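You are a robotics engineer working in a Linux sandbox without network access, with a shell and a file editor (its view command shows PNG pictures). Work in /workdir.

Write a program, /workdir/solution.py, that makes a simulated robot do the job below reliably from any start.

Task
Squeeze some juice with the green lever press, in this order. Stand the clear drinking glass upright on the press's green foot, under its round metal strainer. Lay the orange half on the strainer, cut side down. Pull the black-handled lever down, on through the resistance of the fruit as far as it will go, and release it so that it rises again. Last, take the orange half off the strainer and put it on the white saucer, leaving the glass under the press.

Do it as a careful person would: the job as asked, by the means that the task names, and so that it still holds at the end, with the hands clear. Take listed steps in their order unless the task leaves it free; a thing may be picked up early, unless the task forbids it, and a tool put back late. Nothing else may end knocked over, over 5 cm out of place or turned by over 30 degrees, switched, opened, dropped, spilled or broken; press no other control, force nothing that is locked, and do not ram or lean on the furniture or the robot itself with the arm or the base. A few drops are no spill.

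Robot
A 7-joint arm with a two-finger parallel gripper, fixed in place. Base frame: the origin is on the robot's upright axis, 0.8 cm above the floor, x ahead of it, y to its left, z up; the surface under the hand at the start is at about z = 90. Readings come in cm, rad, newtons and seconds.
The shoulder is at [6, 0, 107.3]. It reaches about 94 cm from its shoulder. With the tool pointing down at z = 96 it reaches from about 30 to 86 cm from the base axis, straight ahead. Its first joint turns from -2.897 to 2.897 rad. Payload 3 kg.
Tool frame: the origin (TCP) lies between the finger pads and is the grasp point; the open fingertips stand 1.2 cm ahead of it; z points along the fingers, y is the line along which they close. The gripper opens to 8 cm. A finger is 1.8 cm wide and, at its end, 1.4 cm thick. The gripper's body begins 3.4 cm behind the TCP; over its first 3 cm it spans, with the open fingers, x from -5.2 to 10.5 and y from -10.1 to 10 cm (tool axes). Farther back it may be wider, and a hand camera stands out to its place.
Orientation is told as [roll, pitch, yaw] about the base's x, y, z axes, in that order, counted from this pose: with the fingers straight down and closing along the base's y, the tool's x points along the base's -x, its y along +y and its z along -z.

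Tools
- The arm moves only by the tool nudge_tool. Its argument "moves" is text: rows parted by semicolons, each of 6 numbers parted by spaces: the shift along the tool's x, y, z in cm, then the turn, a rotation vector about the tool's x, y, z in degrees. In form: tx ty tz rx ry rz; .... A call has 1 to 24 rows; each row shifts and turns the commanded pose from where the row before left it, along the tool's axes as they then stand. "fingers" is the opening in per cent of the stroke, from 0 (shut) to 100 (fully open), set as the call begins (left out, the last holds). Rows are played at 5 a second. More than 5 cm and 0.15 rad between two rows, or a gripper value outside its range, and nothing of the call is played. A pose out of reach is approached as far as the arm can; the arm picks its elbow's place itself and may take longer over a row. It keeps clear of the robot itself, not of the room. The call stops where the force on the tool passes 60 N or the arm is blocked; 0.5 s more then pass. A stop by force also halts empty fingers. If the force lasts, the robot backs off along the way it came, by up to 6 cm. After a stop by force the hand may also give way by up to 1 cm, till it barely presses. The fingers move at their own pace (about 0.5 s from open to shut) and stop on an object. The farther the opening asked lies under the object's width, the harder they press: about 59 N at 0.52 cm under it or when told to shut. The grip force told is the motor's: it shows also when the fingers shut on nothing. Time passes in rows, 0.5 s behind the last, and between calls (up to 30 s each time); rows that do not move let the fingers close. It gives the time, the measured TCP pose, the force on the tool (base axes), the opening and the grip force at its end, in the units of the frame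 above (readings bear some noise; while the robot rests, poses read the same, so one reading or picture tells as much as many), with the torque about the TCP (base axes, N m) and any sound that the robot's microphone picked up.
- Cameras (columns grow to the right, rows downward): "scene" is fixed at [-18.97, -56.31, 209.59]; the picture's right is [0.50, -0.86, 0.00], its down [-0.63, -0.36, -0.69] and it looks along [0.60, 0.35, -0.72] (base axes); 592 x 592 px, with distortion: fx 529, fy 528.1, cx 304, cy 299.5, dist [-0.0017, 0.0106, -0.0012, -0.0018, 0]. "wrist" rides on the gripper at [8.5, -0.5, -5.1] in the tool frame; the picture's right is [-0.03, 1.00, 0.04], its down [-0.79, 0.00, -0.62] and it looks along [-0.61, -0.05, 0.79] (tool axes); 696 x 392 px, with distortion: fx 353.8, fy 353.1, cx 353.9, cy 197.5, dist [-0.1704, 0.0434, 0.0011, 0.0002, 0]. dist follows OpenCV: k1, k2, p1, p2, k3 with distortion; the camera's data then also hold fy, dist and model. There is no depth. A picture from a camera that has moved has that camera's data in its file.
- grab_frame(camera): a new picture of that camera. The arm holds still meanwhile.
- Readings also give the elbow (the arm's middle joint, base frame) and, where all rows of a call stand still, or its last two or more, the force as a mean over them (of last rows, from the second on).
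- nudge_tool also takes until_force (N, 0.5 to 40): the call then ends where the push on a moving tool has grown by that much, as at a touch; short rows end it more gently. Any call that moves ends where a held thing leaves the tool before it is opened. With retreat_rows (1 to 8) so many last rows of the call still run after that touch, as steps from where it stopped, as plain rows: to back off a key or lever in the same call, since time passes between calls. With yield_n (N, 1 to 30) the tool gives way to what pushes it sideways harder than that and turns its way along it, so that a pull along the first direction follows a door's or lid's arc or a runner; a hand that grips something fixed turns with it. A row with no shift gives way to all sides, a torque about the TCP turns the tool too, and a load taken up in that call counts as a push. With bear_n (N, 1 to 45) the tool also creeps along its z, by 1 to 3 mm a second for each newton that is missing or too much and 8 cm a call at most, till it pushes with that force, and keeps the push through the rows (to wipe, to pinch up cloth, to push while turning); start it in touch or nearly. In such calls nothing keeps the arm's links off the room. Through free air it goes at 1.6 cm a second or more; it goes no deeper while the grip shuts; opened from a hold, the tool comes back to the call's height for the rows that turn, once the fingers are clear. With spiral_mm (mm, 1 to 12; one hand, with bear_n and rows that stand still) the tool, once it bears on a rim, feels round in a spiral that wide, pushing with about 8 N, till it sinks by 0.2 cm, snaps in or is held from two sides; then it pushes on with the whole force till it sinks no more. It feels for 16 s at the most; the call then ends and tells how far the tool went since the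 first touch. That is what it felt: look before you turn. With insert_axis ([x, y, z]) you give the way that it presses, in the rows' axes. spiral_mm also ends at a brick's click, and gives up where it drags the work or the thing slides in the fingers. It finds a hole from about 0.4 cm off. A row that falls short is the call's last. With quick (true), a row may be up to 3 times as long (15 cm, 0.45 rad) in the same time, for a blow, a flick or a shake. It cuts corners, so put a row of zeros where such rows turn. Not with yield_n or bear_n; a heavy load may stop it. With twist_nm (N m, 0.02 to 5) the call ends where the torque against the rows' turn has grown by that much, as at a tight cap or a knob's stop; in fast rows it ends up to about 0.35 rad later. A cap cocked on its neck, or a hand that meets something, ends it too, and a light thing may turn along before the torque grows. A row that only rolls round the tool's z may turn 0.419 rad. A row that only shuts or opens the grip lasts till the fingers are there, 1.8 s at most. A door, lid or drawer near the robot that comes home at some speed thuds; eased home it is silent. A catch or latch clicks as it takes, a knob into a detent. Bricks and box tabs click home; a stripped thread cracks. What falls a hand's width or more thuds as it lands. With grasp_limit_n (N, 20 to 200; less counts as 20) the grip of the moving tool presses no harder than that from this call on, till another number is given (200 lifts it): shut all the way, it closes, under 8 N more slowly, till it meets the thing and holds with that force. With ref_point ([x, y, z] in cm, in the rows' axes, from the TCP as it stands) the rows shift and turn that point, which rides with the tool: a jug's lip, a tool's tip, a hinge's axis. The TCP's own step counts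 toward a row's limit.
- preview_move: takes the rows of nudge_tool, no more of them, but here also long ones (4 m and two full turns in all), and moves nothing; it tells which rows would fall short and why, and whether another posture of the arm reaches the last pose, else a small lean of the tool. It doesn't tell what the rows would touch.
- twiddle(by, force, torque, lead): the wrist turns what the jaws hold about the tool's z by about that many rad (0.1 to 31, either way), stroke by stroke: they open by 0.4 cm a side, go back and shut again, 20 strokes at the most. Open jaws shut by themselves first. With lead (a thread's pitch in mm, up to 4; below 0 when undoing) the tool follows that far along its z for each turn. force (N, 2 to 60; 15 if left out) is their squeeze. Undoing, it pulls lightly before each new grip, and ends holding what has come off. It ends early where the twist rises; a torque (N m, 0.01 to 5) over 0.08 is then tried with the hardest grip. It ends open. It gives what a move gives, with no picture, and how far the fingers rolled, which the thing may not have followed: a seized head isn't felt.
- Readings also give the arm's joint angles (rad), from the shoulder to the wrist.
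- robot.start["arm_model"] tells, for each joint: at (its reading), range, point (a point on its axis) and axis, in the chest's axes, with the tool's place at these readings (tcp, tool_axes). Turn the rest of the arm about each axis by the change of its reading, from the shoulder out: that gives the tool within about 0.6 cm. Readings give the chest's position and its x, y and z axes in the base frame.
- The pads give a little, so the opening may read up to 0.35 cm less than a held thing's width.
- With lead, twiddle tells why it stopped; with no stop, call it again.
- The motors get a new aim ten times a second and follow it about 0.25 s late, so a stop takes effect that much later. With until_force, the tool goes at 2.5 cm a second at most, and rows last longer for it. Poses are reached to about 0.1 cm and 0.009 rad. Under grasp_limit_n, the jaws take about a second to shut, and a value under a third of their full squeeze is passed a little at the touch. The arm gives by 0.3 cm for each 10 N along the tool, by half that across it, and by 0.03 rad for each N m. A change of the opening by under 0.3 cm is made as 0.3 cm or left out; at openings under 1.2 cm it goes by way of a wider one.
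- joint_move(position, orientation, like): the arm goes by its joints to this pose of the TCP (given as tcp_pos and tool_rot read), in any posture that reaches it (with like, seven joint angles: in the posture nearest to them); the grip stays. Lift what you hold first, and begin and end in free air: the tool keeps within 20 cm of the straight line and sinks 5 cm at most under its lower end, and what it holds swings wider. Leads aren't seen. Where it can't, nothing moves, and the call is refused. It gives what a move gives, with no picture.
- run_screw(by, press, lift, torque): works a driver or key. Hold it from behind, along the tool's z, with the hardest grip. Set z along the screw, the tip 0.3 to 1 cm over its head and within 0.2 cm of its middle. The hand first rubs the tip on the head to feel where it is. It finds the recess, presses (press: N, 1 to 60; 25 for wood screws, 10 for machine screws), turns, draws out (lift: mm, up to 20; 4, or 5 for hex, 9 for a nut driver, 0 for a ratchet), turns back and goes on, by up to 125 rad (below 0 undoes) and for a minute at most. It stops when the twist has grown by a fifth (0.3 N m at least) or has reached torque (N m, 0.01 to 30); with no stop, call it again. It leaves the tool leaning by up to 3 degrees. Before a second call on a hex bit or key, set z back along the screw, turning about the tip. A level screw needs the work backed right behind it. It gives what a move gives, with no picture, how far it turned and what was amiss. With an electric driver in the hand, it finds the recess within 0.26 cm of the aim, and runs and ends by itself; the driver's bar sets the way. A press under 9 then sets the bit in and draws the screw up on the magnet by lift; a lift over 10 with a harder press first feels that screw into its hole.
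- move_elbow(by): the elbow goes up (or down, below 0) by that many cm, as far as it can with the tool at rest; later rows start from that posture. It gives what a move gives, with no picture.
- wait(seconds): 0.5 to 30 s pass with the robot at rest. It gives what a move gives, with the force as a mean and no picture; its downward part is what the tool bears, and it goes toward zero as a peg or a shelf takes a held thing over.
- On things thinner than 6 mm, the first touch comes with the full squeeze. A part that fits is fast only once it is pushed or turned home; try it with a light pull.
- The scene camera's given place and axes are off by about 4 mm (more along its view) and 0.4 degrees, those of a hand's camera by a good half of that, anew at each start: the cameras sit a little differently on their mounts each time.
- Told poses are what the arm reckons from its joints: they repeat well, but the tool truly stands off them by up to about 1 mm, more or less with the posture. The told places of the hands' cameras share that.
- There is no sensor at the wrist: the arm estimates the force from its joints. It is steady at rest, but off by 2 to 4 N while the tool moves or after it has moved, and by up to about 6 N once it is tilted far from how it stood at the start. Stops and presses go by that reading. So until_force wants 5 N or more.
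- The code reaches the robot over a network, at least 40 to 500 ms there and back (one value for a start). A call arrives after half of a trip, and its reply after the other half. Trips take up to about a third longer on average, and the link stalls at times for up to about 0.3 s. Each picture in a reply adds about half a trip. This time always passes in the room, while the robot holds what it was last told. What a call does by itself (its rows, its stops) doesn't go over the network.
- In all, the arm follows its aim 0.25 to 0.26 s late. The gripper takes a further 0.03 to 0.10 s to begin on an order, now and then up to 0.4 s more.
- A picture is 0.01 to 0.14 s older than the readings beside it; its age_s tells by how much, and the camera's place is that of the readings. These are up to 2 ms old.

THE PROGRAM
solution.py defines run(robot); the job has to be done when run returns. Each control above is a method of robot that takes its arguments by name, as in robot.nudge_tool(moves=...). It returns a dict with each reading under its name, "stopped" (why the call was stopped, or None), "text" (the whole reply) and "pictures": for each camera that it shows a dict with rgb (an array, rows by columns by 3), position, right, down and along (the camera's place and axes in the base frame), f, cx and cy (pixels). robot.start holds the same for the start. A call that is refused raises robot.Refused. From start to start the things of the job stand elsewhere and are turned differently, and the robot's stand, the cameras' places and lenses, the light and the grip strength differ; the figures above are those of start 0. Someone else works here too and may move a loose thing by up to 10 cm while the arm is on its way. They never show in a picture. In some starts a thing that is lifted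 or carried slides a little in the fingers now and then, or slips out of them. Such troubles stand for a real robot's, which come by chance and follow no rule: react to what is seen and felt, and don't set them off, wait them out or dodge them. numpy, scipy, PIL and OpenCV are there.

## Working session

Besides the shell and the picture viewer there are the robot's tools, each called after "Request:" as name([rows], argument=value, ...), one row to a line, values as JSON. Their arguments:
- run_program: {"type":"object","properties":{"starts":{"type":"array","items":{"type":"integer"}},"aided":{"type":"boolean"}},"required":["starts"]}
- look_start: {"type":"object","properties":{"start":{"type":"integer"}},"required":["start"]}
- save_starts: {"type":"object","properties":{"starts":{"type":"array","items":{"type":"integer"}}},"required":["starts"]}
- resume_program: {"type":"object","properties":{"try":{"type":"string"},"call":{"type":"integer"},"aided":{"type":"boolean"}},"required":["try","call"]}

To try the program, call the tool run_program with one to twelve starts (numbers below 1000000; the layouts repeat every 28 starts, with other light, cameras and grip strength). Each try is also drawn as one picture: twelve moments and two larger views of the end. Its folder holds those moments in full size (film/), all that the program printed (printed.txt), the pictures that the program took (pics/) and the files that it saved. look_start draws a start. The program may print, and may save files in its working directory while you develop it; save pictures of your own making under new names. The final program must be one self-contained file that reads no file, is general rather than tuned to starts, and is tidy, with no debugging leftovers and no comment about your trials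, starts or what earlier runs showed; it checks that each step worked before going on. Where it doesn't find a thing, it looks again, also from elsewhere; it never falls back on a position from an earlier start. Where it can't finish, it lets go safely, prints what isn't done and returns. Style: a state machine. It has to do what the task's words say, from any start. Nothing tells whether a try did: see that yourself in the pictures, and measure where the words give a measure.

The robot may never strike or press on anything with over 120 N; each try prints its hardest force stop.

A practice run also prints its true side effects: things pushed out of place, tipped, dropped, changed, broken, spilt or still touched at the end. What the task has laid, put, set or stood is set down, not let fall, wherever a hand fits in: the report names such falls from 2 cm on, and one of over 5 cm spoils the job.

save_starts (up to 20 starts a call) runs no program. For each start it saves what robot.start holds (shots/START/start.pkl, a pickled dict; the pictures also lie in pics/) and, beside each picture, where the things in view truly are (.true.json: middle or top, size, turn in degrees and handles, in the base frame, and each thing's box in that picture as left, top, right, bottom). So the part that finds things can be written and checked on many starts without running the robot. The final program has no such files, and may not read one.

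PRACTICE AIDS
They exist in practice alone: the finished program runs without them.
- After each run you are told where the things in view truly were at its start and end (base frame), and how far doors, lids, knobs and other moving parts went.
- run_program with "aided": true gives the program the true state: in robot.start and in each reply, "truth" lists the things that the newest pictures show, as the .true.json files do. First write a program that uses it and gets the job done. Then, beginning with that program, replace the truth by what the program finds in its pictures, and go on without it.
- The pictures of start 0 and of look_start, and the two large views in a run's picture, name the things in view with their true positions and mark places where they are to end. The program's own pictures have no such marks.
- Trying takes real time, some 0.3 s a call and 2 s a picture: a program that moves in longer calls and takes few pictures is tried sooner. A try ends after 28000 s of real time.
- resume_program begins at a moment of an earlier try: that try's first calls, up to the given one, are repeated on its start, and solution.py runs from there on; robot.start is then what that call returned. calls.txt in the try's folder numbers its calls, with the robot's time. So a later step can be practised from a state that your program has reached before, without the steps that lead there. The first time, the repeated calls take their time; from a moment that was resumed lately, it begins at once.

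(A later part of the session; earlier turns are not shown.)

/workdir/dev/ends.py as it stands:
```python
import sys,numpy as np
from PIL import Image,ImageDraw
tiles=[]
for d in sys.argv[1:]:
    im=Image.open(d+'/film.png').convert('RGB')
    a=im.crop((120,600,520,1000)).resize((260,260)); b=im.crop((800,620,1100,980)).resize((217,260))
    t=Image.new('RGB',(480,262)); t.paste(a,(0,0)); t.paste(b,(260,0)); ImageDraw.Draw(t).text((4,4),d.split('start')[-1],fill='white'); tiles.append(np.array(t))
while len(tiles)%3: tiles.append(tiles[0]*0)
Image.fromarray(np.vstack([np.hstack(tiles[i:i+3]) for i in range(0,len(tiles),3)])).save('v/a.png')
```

View /workdir/v/a.png

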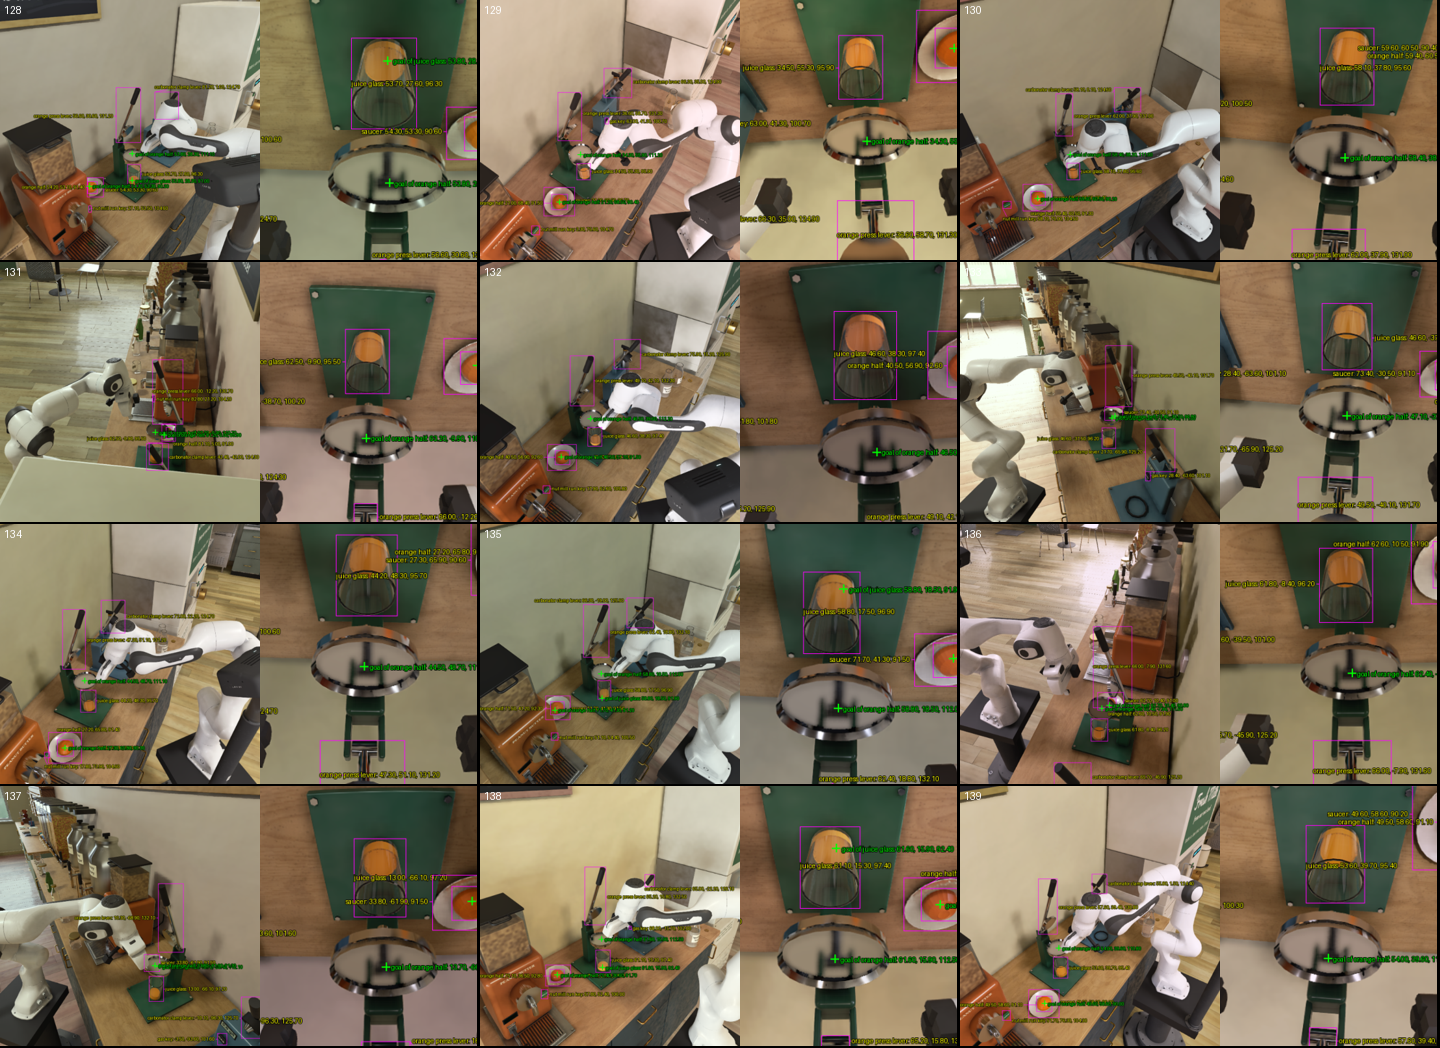

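Request:
run_program(starts=[140,141,142,143,144,145,146,147,148,149,150,151])

```text
start 140: the program ran to its end; ended at 273 s after 153 calls; force stops 0; side effects: none; picture: runs/042_start140/film.png
truly, at the start (base frame, cm): juice glass middle [37.1, -52.0, 94.4], turned -179.0 degrees; foot of the orange press top [55.8, -15.1, 90.6], turned 174.0 degrees; orange half middle [36.4, 7.7, 90.6]; press strainer top [55.8, -15.1, 110.7], turned 174.0 degrees; orange press lever middle [59.4, -15.4, 130.8], turned to -0.0 degrees (shut 0.0, open 68.0); saucer middle [64.3, 8.3, 90.2], turned -91.0 degrees; nut hopper lid middle [68.4, 27.9, 143.8], turned to -0.0 degrees (shut 0.0, open 100.0); nut mill run key middle [55.2, 21.7, 104.2], slid to -0.0 (shut 0.0, open 0.4); nut butter mill power switch middle [55.8, 36.7, 95.1], turned to -25.0 degrees (shut -25.0, open 25.0)
truly, at the end (base frame, cm): juice glass middle [55.4, -15.8, 95.8], turned -119.0 degrees; orange half middle [63.9, 8.1, 91.0]; press strainer top [55.8, -15.1, 110.7], turned 174.0 degrees; orange press lever middle [59.4, -15.4, 130.8], turned to -0.0 degrees (shut 0.0, open 68.0); saucer middle [64.3, 8.3, 90.2], turned -91.0 degrees; carbonator clamp lever middle [55.9, -53.3, 124.4], turned to 0.0 degrees (shut 0.0, open 60.0); nut mill run key middle [55.2, 21.7, 104.2], slid to -0.0 (shut 0.0, open 0.4); gas key middle [59.3, -47.1, 100.2], slid to -0.0 (shut 0.0, open 0.4)
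truly, parts that move: orange press lever turns from 0 (shut) to 68 (open) degrees: -0 at the start, -0 to 65.7 on the way, -0 at the end; nut hopper lid turns from 0 (shut) to 100 (open) degrees: -0 at the start, -0 to -0 on the way, -0 at the end; nut mill run key slides from 0 (shut) to 4 (open) mm: -0 at the start, -0 to -0 on the way, -0 at the end; nut butter mill power switch turns from -25 (shut) to 25 (open) degrees: -25 at the start, -25 to -25 on the way, -25 at the end; carbonator clamp lever turns from 0 (shut) to 60 (open) degrees: 0 at the start, 0 to 0 on the way, 0 at the end; gas key slides from 0 (shut) to 4 (open) mm: -0 at the start, -0 to -0 on the way, -0 at the end; gas cylinder valve turns from 0 (shut) to 90 (open) degrees: 0 at the start, 0 to 0 on the way, 0 at the end; top label drawer slides from 0 (shut) to 400 (open) mm: 0 at the start, 0 to 0 on the way, 0 at the end
Done: the juice is in the glass under the press, and the orange half is on the saucer.

start 141: the program ran to its end; ended at 269 s after 149 calls; force stops 0; side effects: none; picture: runs/042_start141/film.png
truly, at the start (base frame, cm): juice glass middle [41.1, -6.6, 94.4], turned 96.0 degrees; foot of the orange press top [59.3, 19.8, 90.6], turned 178.0 degrees; orange half middle [38.1, 40.9, 90.6]; press strainer top [59.3, 19.8, 110.7], turned 178.0 degrees; orange press lever middle [63.0, 19.7, 130.8], turned to -0.0 degrees (shut 0.0, open 68.0); saucer middle [61.9, 36.3, 90.2], turned -178.0 degrees; carbonator clamp lever middle [62.2, -18.3, 124.4], turned to 0.0 degrees (shut 0.0, open 60.0); gas cylinder valve middle [69.1, -27.5, 120.9], turned to 0.0 degrees (shut 0.0, open 90.0); gas key middle [65.2, -11.9, 100.2], slid to -0.0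 (shut 0.0, open 0.4)
truly, at the end (base frame, cm): juice glass middle [59.3, 19.2, 95.8], turned 76.0 degrees; orange half middle [61.7, 36.4, 91.0]; press strainer top [59.3, 19.8, 110.7], turned 178.0 degrees; orange press lever middle [63.0, 19.7, 130.8], turned to -0.0 degrees (shut 0.0, open 68.0); saucer middle [62.0, 36.5, 90.2], turned -178.0 degrees; nut mill run key middle [56.1, 56.4, 104.2], slid to -0.0 (shut 0.0, open 0.4); carbonator clamp lever middle [62.2, -18.3, 124.4], turned to 0.0 degrees (shut 0.0, open 60.0); gas key middle [65.2, -11.9, 100.2], slid to -0.0 (shut 0.0, open 0.4)
truly, parts that move: orange press lever turns from 0 (shut) to 68 (open) degrees: -0 at the start, -0 to 66.2 on the way, -0 at the end; carbonator clamp lever turns from 0 (shut) to 60 (open) degrees: 0 at the start, 0 to 0 on the way, 0 at the end; gas cylinder valve turns from 0 (shut) to 90 (open) degrees: 0 at the start, 0 to 0 on the way, 0 at the end; gas key slides from 0 (shut) to 4 (open) mm: -0 at the start, -0 to -0 on the way, -0 at the end; nut mill run key slides from 0 (shut) to 4 (open) mm: -0 at the start, -0 to -0 on the way, -0 at the end; nut hopper lid turns from 0 (shut) to 100 (open) degrees: -0 at the start, -0 to -0 on the way, -0 at the end; nut butter mill power switch turns from -25 (shut) to 25 (open) degrees: -25 at the start, -25 to -25 on the way, -25 at the end; top label drawer slides from 0 (shut) to 400 (open) mm: 0 at the start, 0 to 0 on the way, 0 at the end
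Done: the juice is in the glass under the press, and the orange half is on the saucer.

start 142: the program ran to its end; ended at 255 s after 149 calls; force stops 0; side effects: none; picture: runs/042_start142/film.png
truly, at the start (base frame, cm): juice glass middle [55.0, 28.2, 95.6], turned -79.0 degrees; foot of the orange press top [41.6, 40.6, 91.8], turned -128.0 degrees; orange half middle [14.0, 36.6, 91.8]; press strainer top [41.6, 40.6, 111.9], turned -128.0 degrees; orange press lever middle [43.9, 43.5, 131.9], turned to -0.0 degrees (shut 0.0, open 68.0); saucer middle [38.4, 62.9, 91.4], turned 152.0 degrees; carbonator clamp lever middle [73.9, 20.2, 125.5], turned to 0.0 degrees (shut 0.0, open 60.0); table water bottle middle [71.6, -12.2, 100.4], turned -40.0 degrees; gas cylinder valve middle [85.4, 20.2, 122.0], turned to 0.0 degrees (shut 0.0, open 90.0); farm milk bottle middle [85.6, -15.0, 98.9], turned -38.0 degrees
truly, at the end (base frame, cm): juice glass middle [42.1, 40.1, 97.0], turned -29.0 degrees; orange half middle [38.4, 62.9, 92.3]; press strainer top [41.6, 40.6, 111.9], turned -128.0 degrees; orange press lever middle [43.9, 43.5, 131.9], turned to -0.0 degrees (shut 0.0, open 68.0); saucer middle [38.4, 62.9, 91.4], turned 152.0 degrees; nut mill run key middle [10.3, 59.8, 105.4], slid to -0.0 (shut 0.0, open 0.4); carbonator clamp lever middle [73.9, 20.2, 125.5], turned to 0.0 degrees (shut 0.0, open 60.0); gas key middle [70.5, 26.4, 101.4], slid to -0.0 (shut 0.0, open 0.4)
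truly, parts that move: orange press lever turns from 0 (shut) to 68 (open) degrees: -0 at the start, -0 to 66.8 on the way, -0 at the end; carbonator clamp lever turns from 0 (shut) to 60 (open) degrees: 0 at the start, 0 to 0 on the way, 0 at the end; gas cylinder valve turns from 0 (shut) to 90 (open) degrees: 0 at the start, 0 to 0 on the way, 0 at the end; gas key slides from 0 (shut) to 4 (open) mm: -0 at the start, -0 to -0 on the way, -0 at the end; nut mill run key slides from 0 (shut) to 4 (open) mm: -0 at the start, -0 to -0 on the way, -0 at the end; nut hopper lid turns from 0 (shut) to 100 (open) degrees: -0 at the start, -0 to -0 on the way, -0 at the end; nut butter mill power switch turns from -25 (shut) to 25 (open) degrees: -25 at the start, -25 to -25 on the way, -25 at the end; top label drawer slides from 0 (shut) to 400 (open) mm: 0 at the start, 0 to 0 on the way, 0 at the end
Done: the juice is in the glass under the press, and the orange half is on the saucer.

start 143: the program ran to its end; ended at 245 s after 148 calls; force stops 0; side effects: none; picture: runs/042_start143/film.png
truly, at the start (base frame, cm): juice glass middle [45.6, 11.4, 94.4], turned 6.0 degrees; foot of the orange press top [37.4, 50.5, 90.6], turned -139.0 degrees; orange half middle [8.7, 52.0, 90.6]; press strainer top [37.4, 50.5, 110.7], turned -139.0 degrees; orange press lever middle [40.1, 52.8, 130.8], turned to -0.0 degrees (shut 0.0, open 68.0); saucer middle [27.0, 65.5, 90.2], turned -140.0 degrees; carbonator clamp lever middle [65.1, 24.3, 124.3], turned to 0.0 degrees (shut 0.0, open 60.0); gas cylinder valve middle [76.4, 22.1, 120.8], turned to 0.0 degrees (shut 0.0, open 90.0); table water bottle middle [66.7, -1.6, 99.2], turned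 -35.0 degrees; farm milk bottle middle [70.0, -12.5, 97.7], turned -49.0 degrees
truly, at the end (base frame, cm): juice glass middle [37.7, 50.0, 95.8], turned -32.0 degrees; foot of the orange press top [37.4, 50.5, 90.6], turned -139.0 degrees; orange half middle [26.9, 65.4, 91.0]; press strainer top [37.4, 50.5, 110.7], turned -139.0 degrees; orange press lever middle [40.1, 52.8, 130.8], turned to -0.0 degrees (shut 0.0, open 68.0); saucer middle [27.1, 65.7, 90.2], turned -140.0 degrees; nut mill run key middle [10.3, 75.3, 104.2], slid to -0.0 (shut 0.0, open 0.4); carbonator clamp lever middle [65.1, 24.3, 124.3], turned to 0.0 degrees (shut 0.0, open 60.0); gas key middle [63.0, 31.0, 100.2], slid to -0.0 (shut 0.0, open 0.4)
truly, parts that move: orange press lever turns from 0 (shut) to 68 (open) degrees: -0 at the start, -0 to 65.9 on the way, -0 at the end; carbonator clamp lever turns from 0 (shut) to 60 (open) degrees: 0 at the start, 0 to 0 on the way, 0 at the end; gas cylinder valve turns from 0 (shut) to 90 (open) degrees: 0 at the start, 0 to 0 on the way, 0 at the end; gas key slides from 0 (shut) to 4 (open) mm: -0 at the start, -0 to -0 on the way, -0 at the end; nut mill run key slides from 0 (shut) to 4 (open) mm: -0 at the start, -0 to -0 on the way, -0 at the end; nut hopper lid turns from 0 (shut) to 100 (open) degrees: -0 at the start, -0 to -0 on the way, -0 at the end; nut butter mill power switch turns from -25 (shut) to 25 (open) degrees: -25 at the start, -25 to -25 on the way, -25 at the end; top label drawer slides from 0 (shut) to 400 (open) mm: 0 at the start, 0 to 0 on the way, 0 at the end
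Done: the juice is in the glass under the press, and the orange half is on the saucer.

start 144: the program ran to its end; ended at 313 s after 150 calls; force stops 0; side effects: none; picture: runs/042_start144/film.png
truly, at the start (base frame, cm): juice glass middle [51.6, 32.1, 95.4], turned 9.0 degrees; foot of the orange press top [39.5, 44.9, 91.8], turned -139.0 degrees; orange half middle [10.7, 45.5, 91.8]; press strainer top [39.5, 44.9, 111.8], turned -139.0 degrees; orange press lever middle [42.2, 47.3, 131.9], turned to -0.0 degrees (shut 0.0, open 68.0); saucer middle [25.8, 60.9, 91.3], turned 71.0 degrees; carbonator clamp lever middle [67.5, 19.0, 125.5], turned to 0.0 degrees (shut 0.0, open 60.0); gas cylinder valve middle [78.7, 16.9, 122.0], turned to 0.0 degrees (shut 0.0, open 90.0); table water bottle middle [66.7, -13.5, 100.3], turned -57.0 degrees; farm milk bottle middle [72.6, -17.8, 98.8], turned -49.0 degrees; gas key middle [65.3, 25.7, 101.4], slid to -0.0 (shut 0.0, open 0.4)
truly, at the end (base frame, cm): juice glass middle [40.2, 43.9, 96.8], turned 73.0 degrees; foot of the orange press top [39.5, 44.9, 91.8], turned -139.0 degrees; orange half middle [25.6, 60.9, 92.2]; press strainer top [39.5, 44.9, 111.8], turned -139.0 degrees; orange press lever middle [42.2, 47.3, 131.9], turned to -0.0 degrees (shut 0.0, open 68.0); saucer middle [25.8, 61.0, 91.3], turned 71.0 degrees; carbonator clamp lever middle [67.5, 19.0, 125.5], turned to 0.0 degrees (shut 0.0, open 60.0); nut mill run key middle [12.2, 69.6, 105.4], slid to -0.0 (shut 0.0, open 0.4); gas key middle [65.3, 25.7, 101.4], slid to -0.0 (shut 0.0, open 0.4)
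truly, parts that move: orange press lever turns from 0 (shut) to 68 (open) degrees: -0 at the start, -0 to 66.6 on the way, -0 at the end; carbonator clamp lever turns from 0 (shut) to 60 (open) degrees: 0 at the start, 0 to 0 on the way, 0 at the end; gas cylinder valve turns from 0 (shut) to 90 (open) degrees: 0 at the start, 0 to 0 on the way, 0 at the end; gas key slides from 0 (shut) to 4 (open) mm: -0 at the start, -0 to -0 on the way, -0 at the end; nut mill run key slides from 0 (shut) to 4 (open) mm: -0 at the start, -0 to -0 on the way, -0 at the end; nut hopper lid turns from 0 (shut) to 100 (open) degrees: -0 at the start, -0 to -0 on the way, -0 at the end; nut butter mill power switch turns from -25 (shut) to 25 (open) degrees: -25 at the start, -25 to -25 on the way, -25 at the end; top label drawer slides from 0 (shut) to 400 (open) mm: 0 at the start, 0 to 0 on the way, 0 at the end
Done: the juice is in the glass under the press, and the orange half is on the saucer.

start 145: the program ran to its end; ended at 322 s after 151 calls; force stops 0; side effects: none; picture: runs/042_start145/film.png
truly, at the start (base frame, cm): juice glass middle [39.2, -12.8, 95.1], turned -105.0 degrees; foot of the orange press top [58.9, 12.6, 91.8], turned -178.0 degrees; orange half middle [35.8, 30.7, 91.8]; press strainer top [58.9, 12.6, 111.9], turned -178.0 degrees; orange press lever middle [62.5, 12.7, 132.0], turned to -0.0 degrees (shut 0.0, open 68.0); saucer middle [71.1, 35.6, 91.4], turned -155.0 degrees; carbonator clamp lever middle [64.4, -25.2, 125.5], turned to 0.0 degrees (shut 0.0, open 60.0); gas cylinder valve middle [71.8, -33.9, 122.1], turned to 0.0 degrees (shut 0.0, open 90.0); gas key middle [66.9, -18.6, 101.4], slid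 to -0.0 (shut 0.0, open 0.4); table water bottle middle [41.8, -40.0, 100.4], turned -37.0 degrees
truly, at the end (base frame, cm): juice glass middle [58.6, 11.9, 96.5], turned -126.0 degrees; orange half middle [70.8, 35.9, 92.2]; press strainer top [58.9, 12.6, 111.9], turned -178.0 degrees; orange press lever middle [62.5, 12.7, 132.0], turned to -0.0 degrees (shut 0.0, open 68.0); saucer middle [71.0, 35.7, 91.4], turned -155.0 degrees; nut mill run key middle [53.1, 48.9, 105.4], slid to -0.0 (shut 0.0, open 0.4); carbonator clamp lever middle [64.4, -25.2, 125.5], turned to 0.0 degrees (shut 0.0, open 60.0); gas key middle [66.9, -18.6, 101.4], slid to -0.0 (shut 0.0, open 0.4)
truly, parts that move: orange press lever turns from 0 (shut) to 68 (open) degrees: -0 at the start, -0 to 66.9 on the way, -0 at the end; carbonator clamp lever turns from 0 (shut) to 60 (open) degrees: 0 at the start, 0 to 0 on the way, 0 at the end; gas cylinder valve turns from 0 (shut) to 90 (open) degrees: 0 at the start, 0 to 0 on the way, 0 at the end; gas key slides from 0 (shut) to 4 (open) mm: -0 at the start, -0 to -0 on the way, -0 at the end; nut mill run key slides from 0 (shut) to 4 (open) mm: -0 at the start, -0 to -0 on the way, -0 at the end; nut hopper lid turns from 0 (shut) to 100 (open) degrees: -0 at the start, -0 to -0 on the way, -0 at the end; nut butter mill power switch turns from -25 (shut) to 25 (open) degrees: -25 at the start, -25 to -25 on the way, -25 at the end; top label drawer slides from 0 (shut) to 400 (open) mm: 0 at the start, 0 to 0 on the way, 0 at the end
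Done: the juice is in the glass under the press, and the orange half is on the saucer.

start 146: the program ran to its end; ended at 250 s after 150 calls; force stops 0; side effects: none; picture: runs/042_start146/film.png
truly, at the start (base frame, cm): juice glass middle [44.4, 8.4, 94.7], turned -24.0 degrees; foot of the orange press top [53.3, 32.7, 91.2], turned -142.0 degrees; orange half middle [23.7, 36.3, 91.2]; press strainer top [53.3, 32.7, 111.3], turned -142.0 degrees; orange press lever middle [56.2, 35.0, 131.4], turned to -0.0 degrees (shut 0.0, open 68.0); saucer middle [33.9, 22.3, 90.8], turned 32.0 degrees; carbonator clamp lever middle [79.9, 5.3, 125.0], turned to 0.0 degrees (shut 0.0, open 60.0); gas cylinder valve middle [91.0, 2.6, 121.5], turned to 0.0 degrees (shut 0.0, open 90.0); gas key middle [78.1, 12.1, 100.8], slid to -0.0 (shut 0.0, open 0.4)
truly, at the end (base frame, cm): juice glass middle [53.2, 32.0, 96.1], turned -85.0 degrees; orange half middle [33.8, 22.3, 91.6]; press strainer top [53.3, 32.7, 111.3], turned -142.0 degrees; orange press lever middle [56.2, 35.0, 131.4], turned to -0.0 degrees (shut 0.0, open 68.0); saucer middle [33.9, 22.3, 90.8], turned 32.0 degrees; nut mill run key middle [27.4, 58.8, 104.8], slid to -0.0 (shut 0.0, open 0.4); carbonator clamp lever middle [79.9, 5.3, 125.0], turned to 0.0 degrees (shut 0.0, open 60.0); gas key middle [78.1, 12.1, 100.8], slid to -0.0 (shut 0.0, open 0.4)
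truly, parts that move: orange press lever turns from 0 (shut) to 68 (open) degrees: -0 at the start, -0 to 66.3 on the way, -0 at the end; carbonator clamp lever turns from 0 (shut) to 60 (open) degrees: 0 at the start, 0 to 0 on the way, 0 at the end; gas cylinder valve turns from 0 (shut) to 90 (open) degrees: 0 at the start, 0 to 0 on the way, 0 at the end; gas key slides from 0 (shut) to 4 (open) mm: -0 at the start, -0 to -0 on the way, -0 at the end; nut mill run key slides from 0 (shut) to 4 (open) mm: -0 at the start, -0 to -0 on the way, -0 at the end; nut hopper lid turns from 0 (shut) to 100 (open) degrees: -0 at the start, -0 to -0 on the way, -0 at the end; nut butter mill power switch turns from -25 (shut) to 25 (open) degrees: -25 at the start, -25 to -25 on the way, -25 at the end; top label drawer slides from 0 (shut) to 400 (open) mm: 0 at the start, 0 to 0 on the way, 0 at the end
Done: the juice is in the glass under the press, and the orange half is on the saucer.

start 147: the program ran to its end; ended at 279 s after 147 calls; force stops 0; side effects: none; picture: runs/042_start147/film.png
truly, at the start (base frame, cm): juice glass middle [38.5, 29.1, 94.2], turned -27.0 degrees; foot of the orange press top [50.3, 41.6, 90.4], turned -140.0 degrees; orange half middle [19.6, 43.3, 90.4]; press strainer top [50.3, 41.6, 110.5], turned -140.0 degrees; orange press lever middle [53.0, 43.9, 130.6], turned to -0.0 degrees (shut 0.0, open 68.0); saucer middle [34.0, 53.0, 90.0], turned 40.0 degrees; carbonator clamp lever middle [77.5, 14.8, 124.1], turned to 0.0 degrees (shut 0.0, open 60.0); table water bottle middle [71.4, -17.6, 99.0], turned -30.0 degrees; gas cylinder valve middle [88.7, 12.4, 120.7], turned to 0.0 degrees (shut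 0.0, open 90.0); farm milk bottle middle [81.5, -22.1, 97.5], turned -50.0 degrees
truly, at the end (base frame, cm): juice glass middle [50.1, 40.9, 95.6], turned -67.0 degrees; foot of the orange press top [50.3, 41.6, 90.4], turned -140.0 degrees; orange half middle [33.7, 52.9, 90.8]; press strainer top [50.3, 41.6, 110.5], turned -140.0 degrees; orange press lever middle [53.0, 43.9, 130.6], turned to -0.0 degrees (shut 0.0, open 68.0); saucer middle [33.9, 53.0, 90.0], turned 39.0 degrees; nut mill run key middle [23.7, 67.0, 104.0], slid to -0.0 (shut 0.0, open 0.4); carbonator clamp lever middle [77.5, 14.8, 124.1], turned to 0.0 degrees (shut 0.0, open 60.0); gas key middle [75.5, 21.6, 100.0], slid to -0.0 (shut 0.0, open 0.4)
truly, parts that move: orange press lever turns from 0 (shut) to 68 (open) degrees: -0 at the start, -0 to 66.9 on the way, -0 at the end; carbonator clamp lever turns from 0 (shut) to 60 (open) degrees: 0 at the start, 0 to 0 on the way, 0 at the end; gas cylinder valve turns from 0 (shut) to 90 (open) degrees: 0 at the start, 0 to 0 on the way, 0 at the end; gas key slides from 0 (shut) to 4 (open) mm: -0 at the start, -0 to -0 on the way, -0 at the end; nut mill run key slides from 0 (shut) to 4 (open) mm: -0 at the start, -0 to -0 on the way, -0 at the end; nut hopper lid turns from 0 (shut) to 100 (open) degrees: -0 at the start, -0 to -0 on the way, -0 at the end; nut butter mill power switch turns from -25 (shut) to 25 (open) degrees: -25 at the start, -25 to -25 on the way, -25 at the end; top label drawer slides from 0 (shut) to 400 (open) mm: 0 at the start, 0 to 0 on the way, 0 at the end
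Done: the juice is in the glass under the press, and the orange half is on the saucer.

start 148: the program ran to its end; ended at 262 s after 150 calls; force stops 0; side effects: none; picture: runs/042_start148/film.png
truly, at the start (base frame, cm): juice glass middle [51.4, 10.8, 96.2], turned -135.0 degrees; foot of the orange press top [54.6, 31.3, 92.3], turned -179.0 degrees; orange half middle [31.8, 50.5, 92.3]; press strainer top [54.6, 31.3, 112.4], turned -179.0 degrees; orange press lever middle [58.2, 31.3, 132.5], turned to -0.0 degrees (shut 0.0, open 68.0); saucer middle [58.3, 54.3, 91.9], turned 40.0 degrees; carbonator clamp lever middle [59.2, -6.7, 126.0], turned to 0.0 degrees (shut 0.0, open 60.0); gas key middle [61.9, -0.1, 101.9], slid to -0.0 (shut 0.0, open 0.4)
truly, at the end (base frame, cm): juice glass middle [54.4, 30.7, 97.6], turned -96.0 degrees; foot of the orange press top [54.6, 31.3, 92.3], turned -179.0 degrees; orange half middle [57.9, 54.5, 92.7]; press strainer top [54.6, 31.3, 112.4], turned -179.0 degrees; orange press lever middle [58.2, 31.3, 132.5], turned to -0.0 degrees (shut 0.0, open 68.0); saucer middle [58.2, 54.6, 91.9], turned 40.0 degrees; nut mill run key middle [49.7, 67.7, 105.9], slid to -0.0 (shut 0.0, open 0.4); carbonator clamp lever middle [59.2, -6.7, 126.0], turned to 0.0 degrees (shut 0.0, open 60.0); gas key middle [61.9, -0.1, 101.9], slid to -0.0 (shut 0.0, open 0.4)
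truly, parts that move: orange press lever turns from 0 (shut) to 68 (open) degrees: -0 at the start, -0 to 65.7 on the way, -0 at the end; carbonator clamp lever turns from 0 (shut) to 60 (open) degrees: 0 at the start, 0 to 0 on the way, 0 at the end; gas key slides from 0 (shut) to 4 (open) mm: -0 at the start, -0 to -0 on the way, -0 at the end; nut mill run key slides from 0 (shut) to 4 (open) mm: -0 at the start, -0 to -0 on the way, -0 at the end; nut hopper lid turns from 0 (shut) to 100 (open) degrees: -0 at the start, -0 to -0 on the way, -0 at the end; nut butter mill power switch turns from -25 (shut) to 25 (open) degrees: -25 at the start, -25 to -25 on the way, -25 at the end; top label drawer slides from 0 (shut) to 400 (open) mm: 0 at the start, 0 to 0 on the way, 0 at the end
Done: the juice is in the glass under the press, and the orange half is on the saucer.

start 149: the program ran to its end; ended at 296 s after 191 calls; force stops 0; side effects: none; picture: runs/042_start149/film.png
truly, at the start (base frame, cm): juice glass middle [50.7, -29.9, 94.4], turned -136.0 degrees; foot of the orange press top [66.1, 9.9, 90.7], turned -180.0 degrees; orange half middle [44.1, 29.5, 90.7]; press strainer top [66.1, 9.9, 110.8], turned -180.0 degrees; orange press lever middle [69.7, 9.9, 130.9], turned to -0.0 degrees (shut 0.0, open 68.0); saucer middle [62.5, 34.1, 90.3], turned -56.0 degrees; carbonator clamp lever middle [70.0, -28.1, 124.4], turned to 0.0 degrees (shut 0.0, open 60.0)
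truly, at the end (base frame, cm): juice glass middle [65.8, 9.1, 95.8], turned -40.0 degrees; orange half middle [62.5, 34.1, 91.1]; press strainer top [66.1, 9.9, 110.8], turned -180.0 degrees; orange press lever middle [69.7, 9.9, 130.9], turned to -0.0 degrees (shut 0.0, open 68.0); saucer middle [62.5, 34.1, 90.3], turned -56.0 degrees; carbonator clamp lever middle [70.0, -28.1, 124.4], turned to 0.0 degrees (shut 0.0, open 60.0); nut mill run key middle [61.8, 46.4, 104.3], slid to -0.0 (shut 0.0, open 0.4); gas key middle [72.8, -21.6, 100.3], slid to -0.0 (shut 0.0, open 0.4)
truly, parts that move: orange press lever turns from 0 (shut) to 68 (open) degrees: -0 at the start, -0 to 65.4 on the way, -0 at the end; carbonator clamp lever turns from 0 (shut) to 60 (open) degrees: 0 at the start, 0 to 0 on the way, 0 at the end; nut mill run key slides from 0 (shut) to 4 (open) mm: -0 at the start, -0 to -0 on the way, -0 at the end; nut hopper lid turns from 0 (shut) to 100 (open) degrees: -0 at the start, -0 to -0 on the way, -0 at the end; nut butter mill power switch turns from -25 (shut) to 25 (open) degrees: -25 at the start, -25 to -25 on the way, -25 at the end; gas key slides from 0 (shut) to 4 (open) mm: -0 at the start, -0 to -0 on the way, -0 at the end; gas cylinder valve turns from 0 (shut) to 90 (open) degrees: 0 at the start, 0 to 0 on the way, 0 at the end; top label drawer slides from 0 (shut) to 400 (open) mm: 0 at the start, 0 to 0 on the way, 0 at the end
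LOAD_ORANGE: stopped in row 3: the held thing left the tool; the commanded pose is now the measured one
Done: the juice is in the glass under the press, and the orange half is on the saucer.

start 150: the program ran to its end; ended at 255 s after 147 calls; force stops 0; side effects: none; picture: runs/042_start150/film.png
truly, at the start (base frame, cm): juice glass middle [45.1, -12.2, 95.7], turned 49.0 degrees; foot of the orange press top [63.1, 7.7, 92.4], turned -180.0 degrees; orange half middle [41.7, 26.7, 92.4]; press strainer top [63.1, 7.7, 112.5], turned -180.0 degrees; orange press lever middle [66.8, 7.7, 132.6], turned to -0.0 degrees (shut 0.0, open 68.0); saucer middle [62.5, 24.2, 92.0], turned 62.0 degrees; carbonator clamp lever middle [67.2, -30.3, 126.1], turned to 0.0 degrees (shut 0.0, open 60.0)
truly, at the end (base frame, cm): juice glass middle [62.7, 7.4, 97.1], turned 9.0 degrees; orange half middle [62.3, 24.6, 92.8]; press strainer top [63.1, 7.7, 112.5], turned -180.0 degrees; orange press lever middle [66.8, 7.7, 132.6], turned to -0.0 degrees (shut 0.0, open 68.0); saucer middle [62.6, 24.4, 92.0], turned 62.0 degrees; nut mill run key middle [58.7, 44.1, 106.0], slid to -0.0 (shut 0.0, open 0.4); carbonator clamp lever middle [67.2, -30.3, 126.1], turned to 0.0 degrees (shut 0.0, open 60.0); gas key middle [70.0, -23.8, 102.0], slid to -0.0 (shut 0.0, open 0.4)
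truly, parts that move: orange press lever turns from 0 (shut) to 68 (open) degrees: -0 at the start, -0 to 64.9 on the way, -0 at the end; carbonator clamp lever turns from 0 (shut) to 60 (open) degrees: 0 at the start, 0 to 0 on the way, 0 at the end; gas cylinder valve turns from 0 (shut) to 90 (open) degrees: 0 at the start, 0 to 0 on the way, 0 at the end; gas key slides from 0 (shut) to 4 (open) mm: -0 at the start, -0 to -0 on the way, -0 at the end; nut mill run key slides from 0 (shut) to 4 (open) mm: -0 at the start, -0 to -0 on the way, -0 at the end; nut hopper lid turns from 0 (shut) to 100 (open) degrees: -0 at the start, -0 to -0 on the way, -0 at the end; nut butter mill power switch turns from -25 (shut) to 25 (open) degrees: -25 at the start, -25 to -25 on the way, -25 at the end; top label drawer slides from 0 (shut) to 400 (open) mm: 0 at the start, 0 to 0 on the way, 0 at the end
Done: the juice is in the glass under the press, and the orange half is on the saucer.

start 151: the program ran to its end; ended at 264 s after 146 calls; force stops 0; side effects: none; picture: runs/042_start151/film.png
truly, at the start (base frame, cm): juice glass middle [63.1, 41.4, 95.5], turned 38.0 degrees; foot of the orange press top [32.3, 65.1, 92.2], turned -89.0 degrees; orange half middle [12.2, 43.9, 92.2]; press strainer top [32.3, 65.1, 112.3], turned -89.0 degrees; orange press lever middle [32.2, 68.7, 132.4], turned to -0.0 degrees (shut 0.0, open 68.0); saucer middle [13.1, 70.7, 91.8], turned -83.0 degrees
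truly, at the end (base frame, cm): juice glass middle [32.5, 64.6, 96.9], turned 49.0 degrees; orange half middle [12.8, 70.6, 92.6]; press strainer top [32.3, 65.1, 112.3], turned -89.0 degrees; orange press lever middle [32.2, 68.7, 132.4], turned to -0.0 degrees (shut 0.0, open 68.0); saucer middle [12.9, 70.7, 91.8], turned -84.0 degrees; nut mill run key middle [-4.1, 59.9, 105.8], slid to -0.0 (shut 0.0, open 0.4); carbonator clamp lever middle [70.2, 69.9, 125.9], turned to 0.0 degrees (shut 0.0, open 60.0); gas key middle [63.6, 72.5, 101.8], slid to -0.0 (shut 0.0, open 0.4)
truly, parts that move: orange press lever turns from 0 (shut) to 68 (open) degrees: -0 at the start, -0 to 64.8 on the way, -0 at the end; nut mill run key slides from 0 (shut) to 4 (open) mm: -0 at the start, -0 to -0 on the way, -0 at the end; top label drawer slides from 0 (shut) to 400 (open) mm: 0 at the start, 0 to 0 on the way, 0 at the end; nut hopper lid turns from 0 (shut) to 100 (open) degrees: -0 at the start, -0 to -0 on the way, -0 at the end; gas key slides from 0 (shut) to 4 (open) mm: -0 at the start, -0 to -0 on the way, -0 at the end; carbonator clamp lever turns from 0 (shut) to 60 (open) degrees: 0 at the start, 0 to 0 on the way, 0 at the end; gas cylinder valve turns from 0 (shut) to 90 (open) degrees: 0 at the start, 0 to 0 on the way, 0 at the end; nut butter mill power switch turns from -25 (shut) to 25 (open) degrees: -25 at the start, -25 to -25 on the way, -25 at the end
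Done: the juice is in the glass under the press, and the orange half is on the saucer.
```

```bash
cd /workdir && cmp solution.py final_v1.py && cmp solution.py runs/042_start151/solution.py && echo "solution.py = tested clean build" && python3 dev/ends.py runs/042_start*
```

```text
solution.py = tested clean build
```

View /workdir/v/a.png

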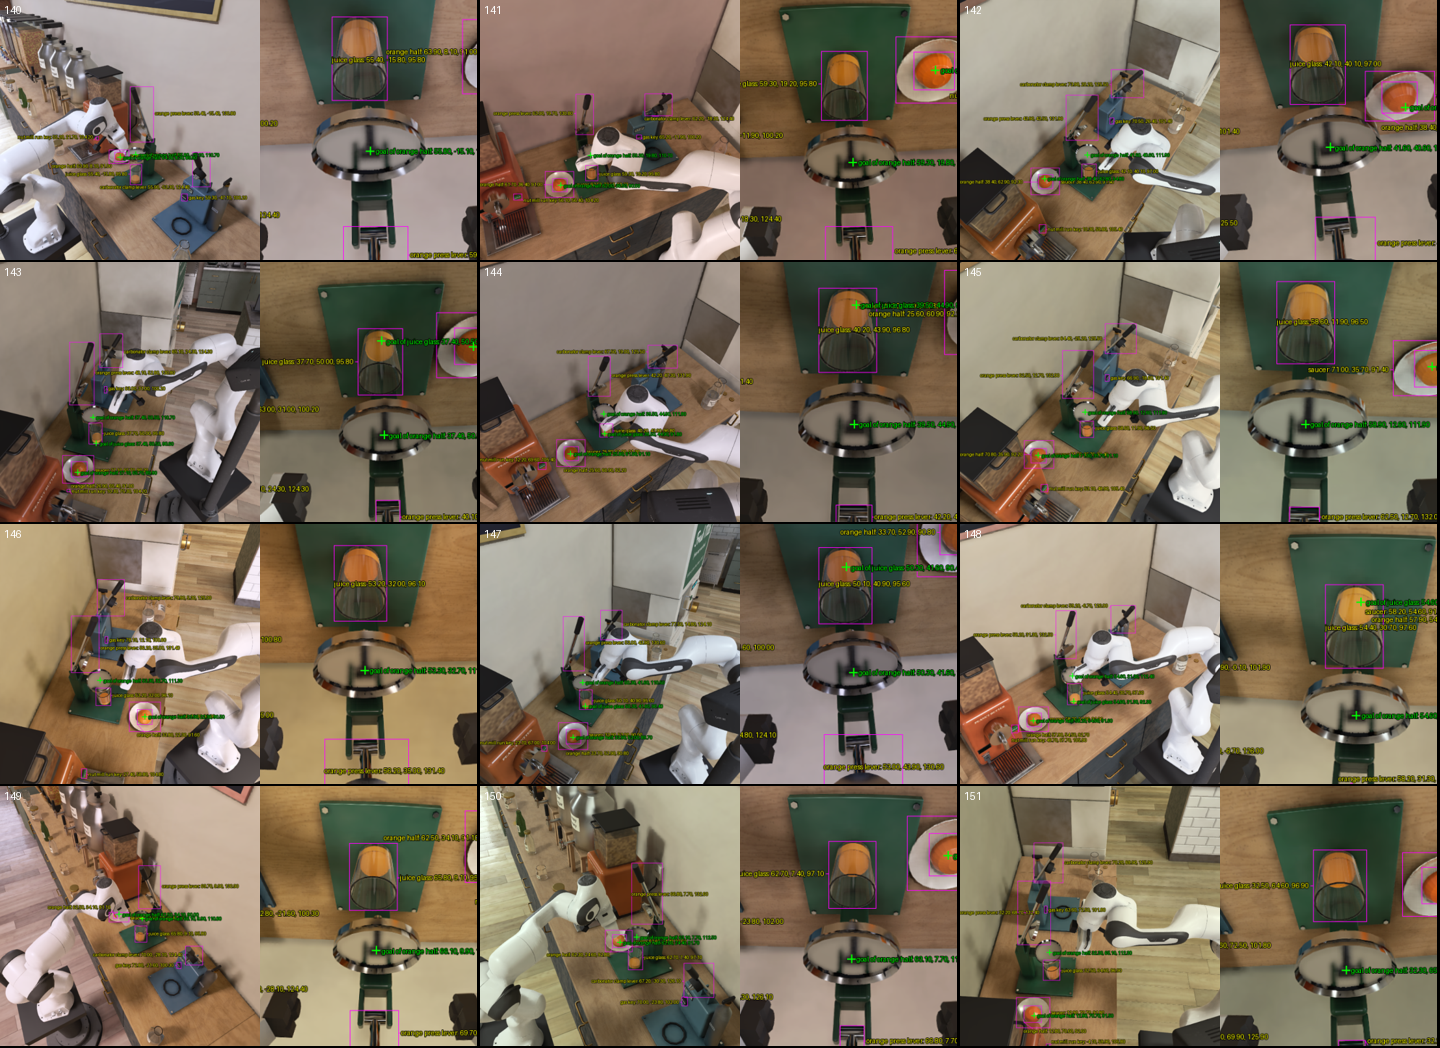

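Request:
run_program(starts=[152,153,154,155])

```text
start 152: the program ran to its end; ended at 289 s after 147 calls; force stops 0; side effects: none; picture: runs/043_start152/film.png
truly, at the start (base frame, cm): juice glass middle [30.7, 23.5, 96.1], turned 146.0 degrees; foot of the orange press top [53.1, 33.3, 92.4], turned -180.0 degrees; orange half middle [32.2, 52.6, 92.4]; press strainer top [53.1, 33.3, 112.5], turned -180.0 degrees; orange press lever middle [56.7, 33.4, 132.5], turned to -0.0 degrees (shut 0.0, open 68.0); saucer middle [29.7, 39.6, 91.9], turned 4.0 degrees; carbonator clamp lever middle [57.3, -4.6, 126.1], turned to 0.0 degrees (shut 0.0, open 60.0); gas cylinder valve middle [64.4, -13.6, 122.6], turned to 0.0 degrees (shut 0.0, open 90.0); gas key middle [60.0, 1.9, 102.0], slid to -0.0 (shut 0.0, open 0.4)
truly, at the end (base frame, cm): juice glass middle [53.0, 32.9, 97.5], turned 111.0 degrees; foot of the orange press top [53.1, 33.3, 92.4], turned -180.0 degrees; orange half middle [29.7, 39.5, 92.8]; press strainer top [53.1, 33.3, 112.5], turned -180.0 degrees; orange press lever middle [56.7, 33.4, 132.5], turned to -0.0 degrees (shut 0.0, open 68.0); saucer middle [29.8, 39.9, 91.9], turned 4.0 degrees; carbonator clamp lever middle [57.3, -4.6, 126.1], turned to 0.0 degrees (shut 0.0, open 60.0); nut mill run key middle [48.5, 69.8, 106.0], slid to -0.0 (shut 0.0, open 0.4); gas key middle [60.0, 1.9, 102.0], slid to -0.0 (shut 0.0, open 0.4)
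truly, parts that move: orange press lever turns from 0 (shut) to 68 (open) degrees: -0 at the start, -0 to 65.1 on the way, -0 at the end; carbonator clamp lever turns from 0 (shut) to 60 (open) degrees: 0 at the start, 0 to 0 on the way, 0 at the end; gas cylinder valve turns from 0 (shut) to 90 (open) degrees: 0 at the start, 0 to 0 on the way, 0 at the end; gas key slides from 0 (shut) to 4 (open) mm: -0 at the start, -0 to -0 on the way, -0 at the end; nut mill run key slides from 0 (shut) to 4 (open) mm: -0 at the start, -0 to -0 on the way, -0 at the end; nut hopper lid turns from 0 (shut) to 100 (open) degrees: -0 at the start, -0 to -0 on the way, -0 at the end; nut butter mill power switch turns from -25 (shut) to 25 (open) degrees: -25 at the start, -25 to -25 on the way, -25 at the end; top label drawer slides from 0 (shut) to 400 (open) mm: 0 at the start, 0 to 0 on the way, 0 at the end
Done: the juice is in the glass under the press, and the orange half is on the saucer.

start 153: the program ran to its end; ended at 272 s after 146 calls; force stops 0; side effects: none; picture: runs/043_start153/film.png
truly, at the start (base frame, cm): juice glass middle [24.9, -22.8, 95.2], turned -84.0 degrees; foot of the orange press top [58.0, -26.9, 92.0], turned 134.0 degrees; orange half middle [56.8, 3.2, 92.0]; press strainer top [58.0, -26.9, 112.1], turned 134.0 degrees; orange press lever middle [60.5, -29.5, 132.1], turned to -0.0 degrees (shut 0.0, open 68.0); saucer middle [73.1, -16.1, 91.5], turned 133.0 degrees; nut mill run key middle [81.2, 1.5, 105.6], slid to -0.0 (shut 0.0, open 0.4); nut hopper lid middle [95.3, -2.2, 145.1], turned to -0.0 degrees (shut 0.0, open 100.0)
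truly, at the end (base frame, cm): juice glass middle [57.3, -27.1, 96.6], turned -134.0 degrees; foot of the orange press top [58.0, -26.9, 92.0], turned 134.0 degrees; orange half middle [73.1, -16.0, 92.4]; press strainer top [58.0, -26.9, 112.1], turned 134.0 degrees; orange press lever middle [60.5, -29.5, 132.1], turned to -0.0 degrees (shut 0.0, open 68.0); saucer middle [73.3, -16.3, 91.5], turned 133.0 degrees; carbonator clamp lever middle [33.4, -56.2, 125.7], turned to 0.0 degrees (shut 0.0, open 60.0); gas key middle [40.1, -53.7, 101.6], slid to -0.0 (shut 0.0, open 0.4)
truly, parts that move: orange press lever turns from 0 (shut) to 68 (open) degrees: -0 at the start, -0 to 67 on the way, -0 at the end; nut mill run key slides from 0 (shut) to 4 (open) mm: -0 at the start, -0 to -0 on the way, -0 at the end; nut hopper lid turns from 0 (shut) to 100 (open) degrees: -0 at the start, -0 to -0 on the way, -0 at the end; nut butter mill power switch turns from -25 (shut) to 25 (open) degrees: -25 at the start, -25 to -25 on the way, -25 at the end; carbonator clamp lever turns from 0 (shut) to 60 (open) degrees: 0 at the start, 0 to 0 on the way, 0 at the end; gas key slides from 0 (shut) to 4 (open) mm: -0 at the start, -0 to -0 on the way, -0 at the end; top label drawer slides from 0 (shut) to 400 (open) mm: 0 at the start, 0 to 0 on the way, 0 at the end
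Done: the juice is in the glass under the press, and the orange half is on the saucer.

start 154: the program ran to its end; ended at 268 s after 150 calls; force stops 0; side effects: none; picture: runs/043_start154/film.png
truly, at the start (base frame, cm): juice glass middle [50.9, 22.9, 95.0], turned 22.0 degrees; foot of the orange press top [41.7, 44.3, 91.5], turned -140.0 degrees; orange half middle [11.8, 44.9, 91.5]; press strainer top [41.7, 44.3, 111.6], turned -140.0 degrees; orange press lever middle [44.4, 46.6, 131.6], turned to -0.0 degrees (shut 0.0, open 68.0); saucer middle [25.5, 58.6, 91.0], turned 61.0 degrees; carbonator clamp lever middle [68.9, 17.6, 125.2], turned to 0.0 degrees (shut 0.0, open 60.0); table water bottle middle [61.1, -11.3, 100.1], turned -35.0 degrees; gas cylinder valve middle [80.2, 15.2, 121.7], turned to 0.0 degrees (shut 0.0, open 90.0); farm milk bottle middle [73.1, -19.3, 98.6], turned -50.0 degrees; gas key middle [67.0, 24.4, 101.1], slid to -0.0 (shut 0.0, open 0.4)
truly, at the end (base frame, cm): juice glass middle [41.8, 43.6, 96.4], turned 42.0 degrees; orange half middle [25.4, 58.5, 91.9]; press strainer top [41.7, 44.3, 111.6], turned -140.0 degrees; orange press lever middle [44.4, 46.6, 131.6], turned to -0.0 degrees (shut 0.0, open 68.0); saucer middle [25.5, 58.7, 91.0], turned 61.0 degrees; nut mill run key middle [15.0, 69.6, 105.1], slid to -0.0 (shut 0.0, open 0.4); carbonator clamp lever middle [68.9, 17.6, 125.2], turned to 0.0 degrees (shut 0.0, open 60.0); gas key middle [67.0, 24.4, 101.1], slid to -0.0 (shut 0.0, open 0.4)
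truly, parts that move: orange press lever turns from 0 (shut) to 68 (open) degrees: -0 at the start, -0 to 65.9 on the way, -0 at the end; carbonator clamp lever turns from 0 (shut) to 60 (open) degrees: 0 at the start, 0 to 0 on the way, 0 at the end; gas cylinder valve turns from 0 (shut) to 90 (open) degrees: 0 at the start, 0 to 0 on the way, 0 at the end; gas key slides from 0 (shut) to 4 (open) mm: -0 at the start, -0 to -0 on the way, -0 at the end; nut mill run key slides from 0 (shut) to 4 (open) mm: -0 at the start, -0 to -0 on the way, -0 at the end; nut hopper lid turns from 0 (shut) to 100 (open) degrees: -0 at the start, -0 to -0 on the way, -0 at the end; nut butter mill power switch turns from -25 (shut) to 25 (open) degrees: -25 at the start, -25 to -25 on the way, -25 at the end; top label drawer slides from 0 (shut) to 400 (open) mm: 0 at the start, 0 to 0 on the way, 0 at the end
Done: the juice is in the glass under the press, and the orange half is on the saucer.

start 155: the program ran to its end; ended at 276 s after 154 calls; force stops 0; side effects: none; picture: runs/043_start155/film.png
truly, at the start (base frame, cm): juice glass middle [56.5, 36.2, 94.9], turned 27.0 degrees; foot of the orange press top [41.1, 44.9, 91.7], turned -138.0 degrees; orange half middle [11.7, 46.4, 91.7]; press strainer top [41.1, 44.9, 111.8], turned -138.0 degrees; orange press lever middle [43.8, 47.3, 131.9], turned to -0.0 degrees (shut 0.0, open 68.0); saucer middle [21.3, 37.2, 91.3], turned -137.0 degrees; carbonator clamp lever middle [69.5, 19.3, 125.4], turned to 0.0 degrees (shut 0.0, open 60.0); table water bottle middle [70.0, -5.8, 100.3], turned -93.0 degrees; gas cylinder valve middle [80.8, 17.4, 121.9], turned to 0.0 degrees (shut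 0.0, open 90.0); farm milk bottle middle [75.1, -17.4, 98.8], turned -48.0 degrees
truly, at the end (base frame, cm): juice glass middle [41.4, 44.2, 96.3], turned 96.0 degrees; orange half middle [21.3, 37.1, 92.1]; press strainer top [41.1, 44.9, 111.8], turned -138.0 degrees; orange press lever middle [43.8, 47.3, 131.9], turned to -0.0 degrees (shut 0.0, open 68.0); saucer middle [21.3, 37.4, 91.3], turned -137.0 degrees; nut mill run key middle [13.5, 69.1, 105.3], slid to -0.0 (shut 0.0, open 0.4); carbonator clamp lever middle [69.5, 19.3, 125.4], turned to 0.0 degrees (shut 0.0, open 60.0); gas key middle [67.2, 26.0, 101.3], slid to -0.0 (shut 0.0, open 0.4)
truly, parts that move: orange press lever turns from 0 (shut) to 68 (open) degrees: -0 at the start, -0 to 66.5 on the way, -0 at the end; carbonator clamp lever turns from 0 (shut) to 60 (open) degrees: 0 at the start, 0 to 0 on the way, 0 at the end; gas cylinder valve turns from 0 (shut) to 90 (open) degrees: 0 at the start, 0 to 0 on the way, 0 at the end; gas key slides from 0 (shut) to 4 (open) mm: -0 at the start, -0 to -0 on the way, -0 at the end; nut mill run key slides from 0 (shut) to 4 (open) mm: -0 at the start, -0 to -0 on the way, -0 at the end; nut hopper lid turns from 0 (shut) to 100 (open) degrees: -0 at the start, -0 to -0 on the way, -0 at the end; nut butter mill power switch turns from -25 (shut) to 25 (open) degrees: -25 at the start, -25 to -25 on the way, -25 at the end; top label drawer slides from 0 (shut) to 400 (open) mm: 0 at the start, 0 to 0 on the way, 0 at the end
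Done: the juice is in the glass under the press, and the orange half is on the saucer.
```

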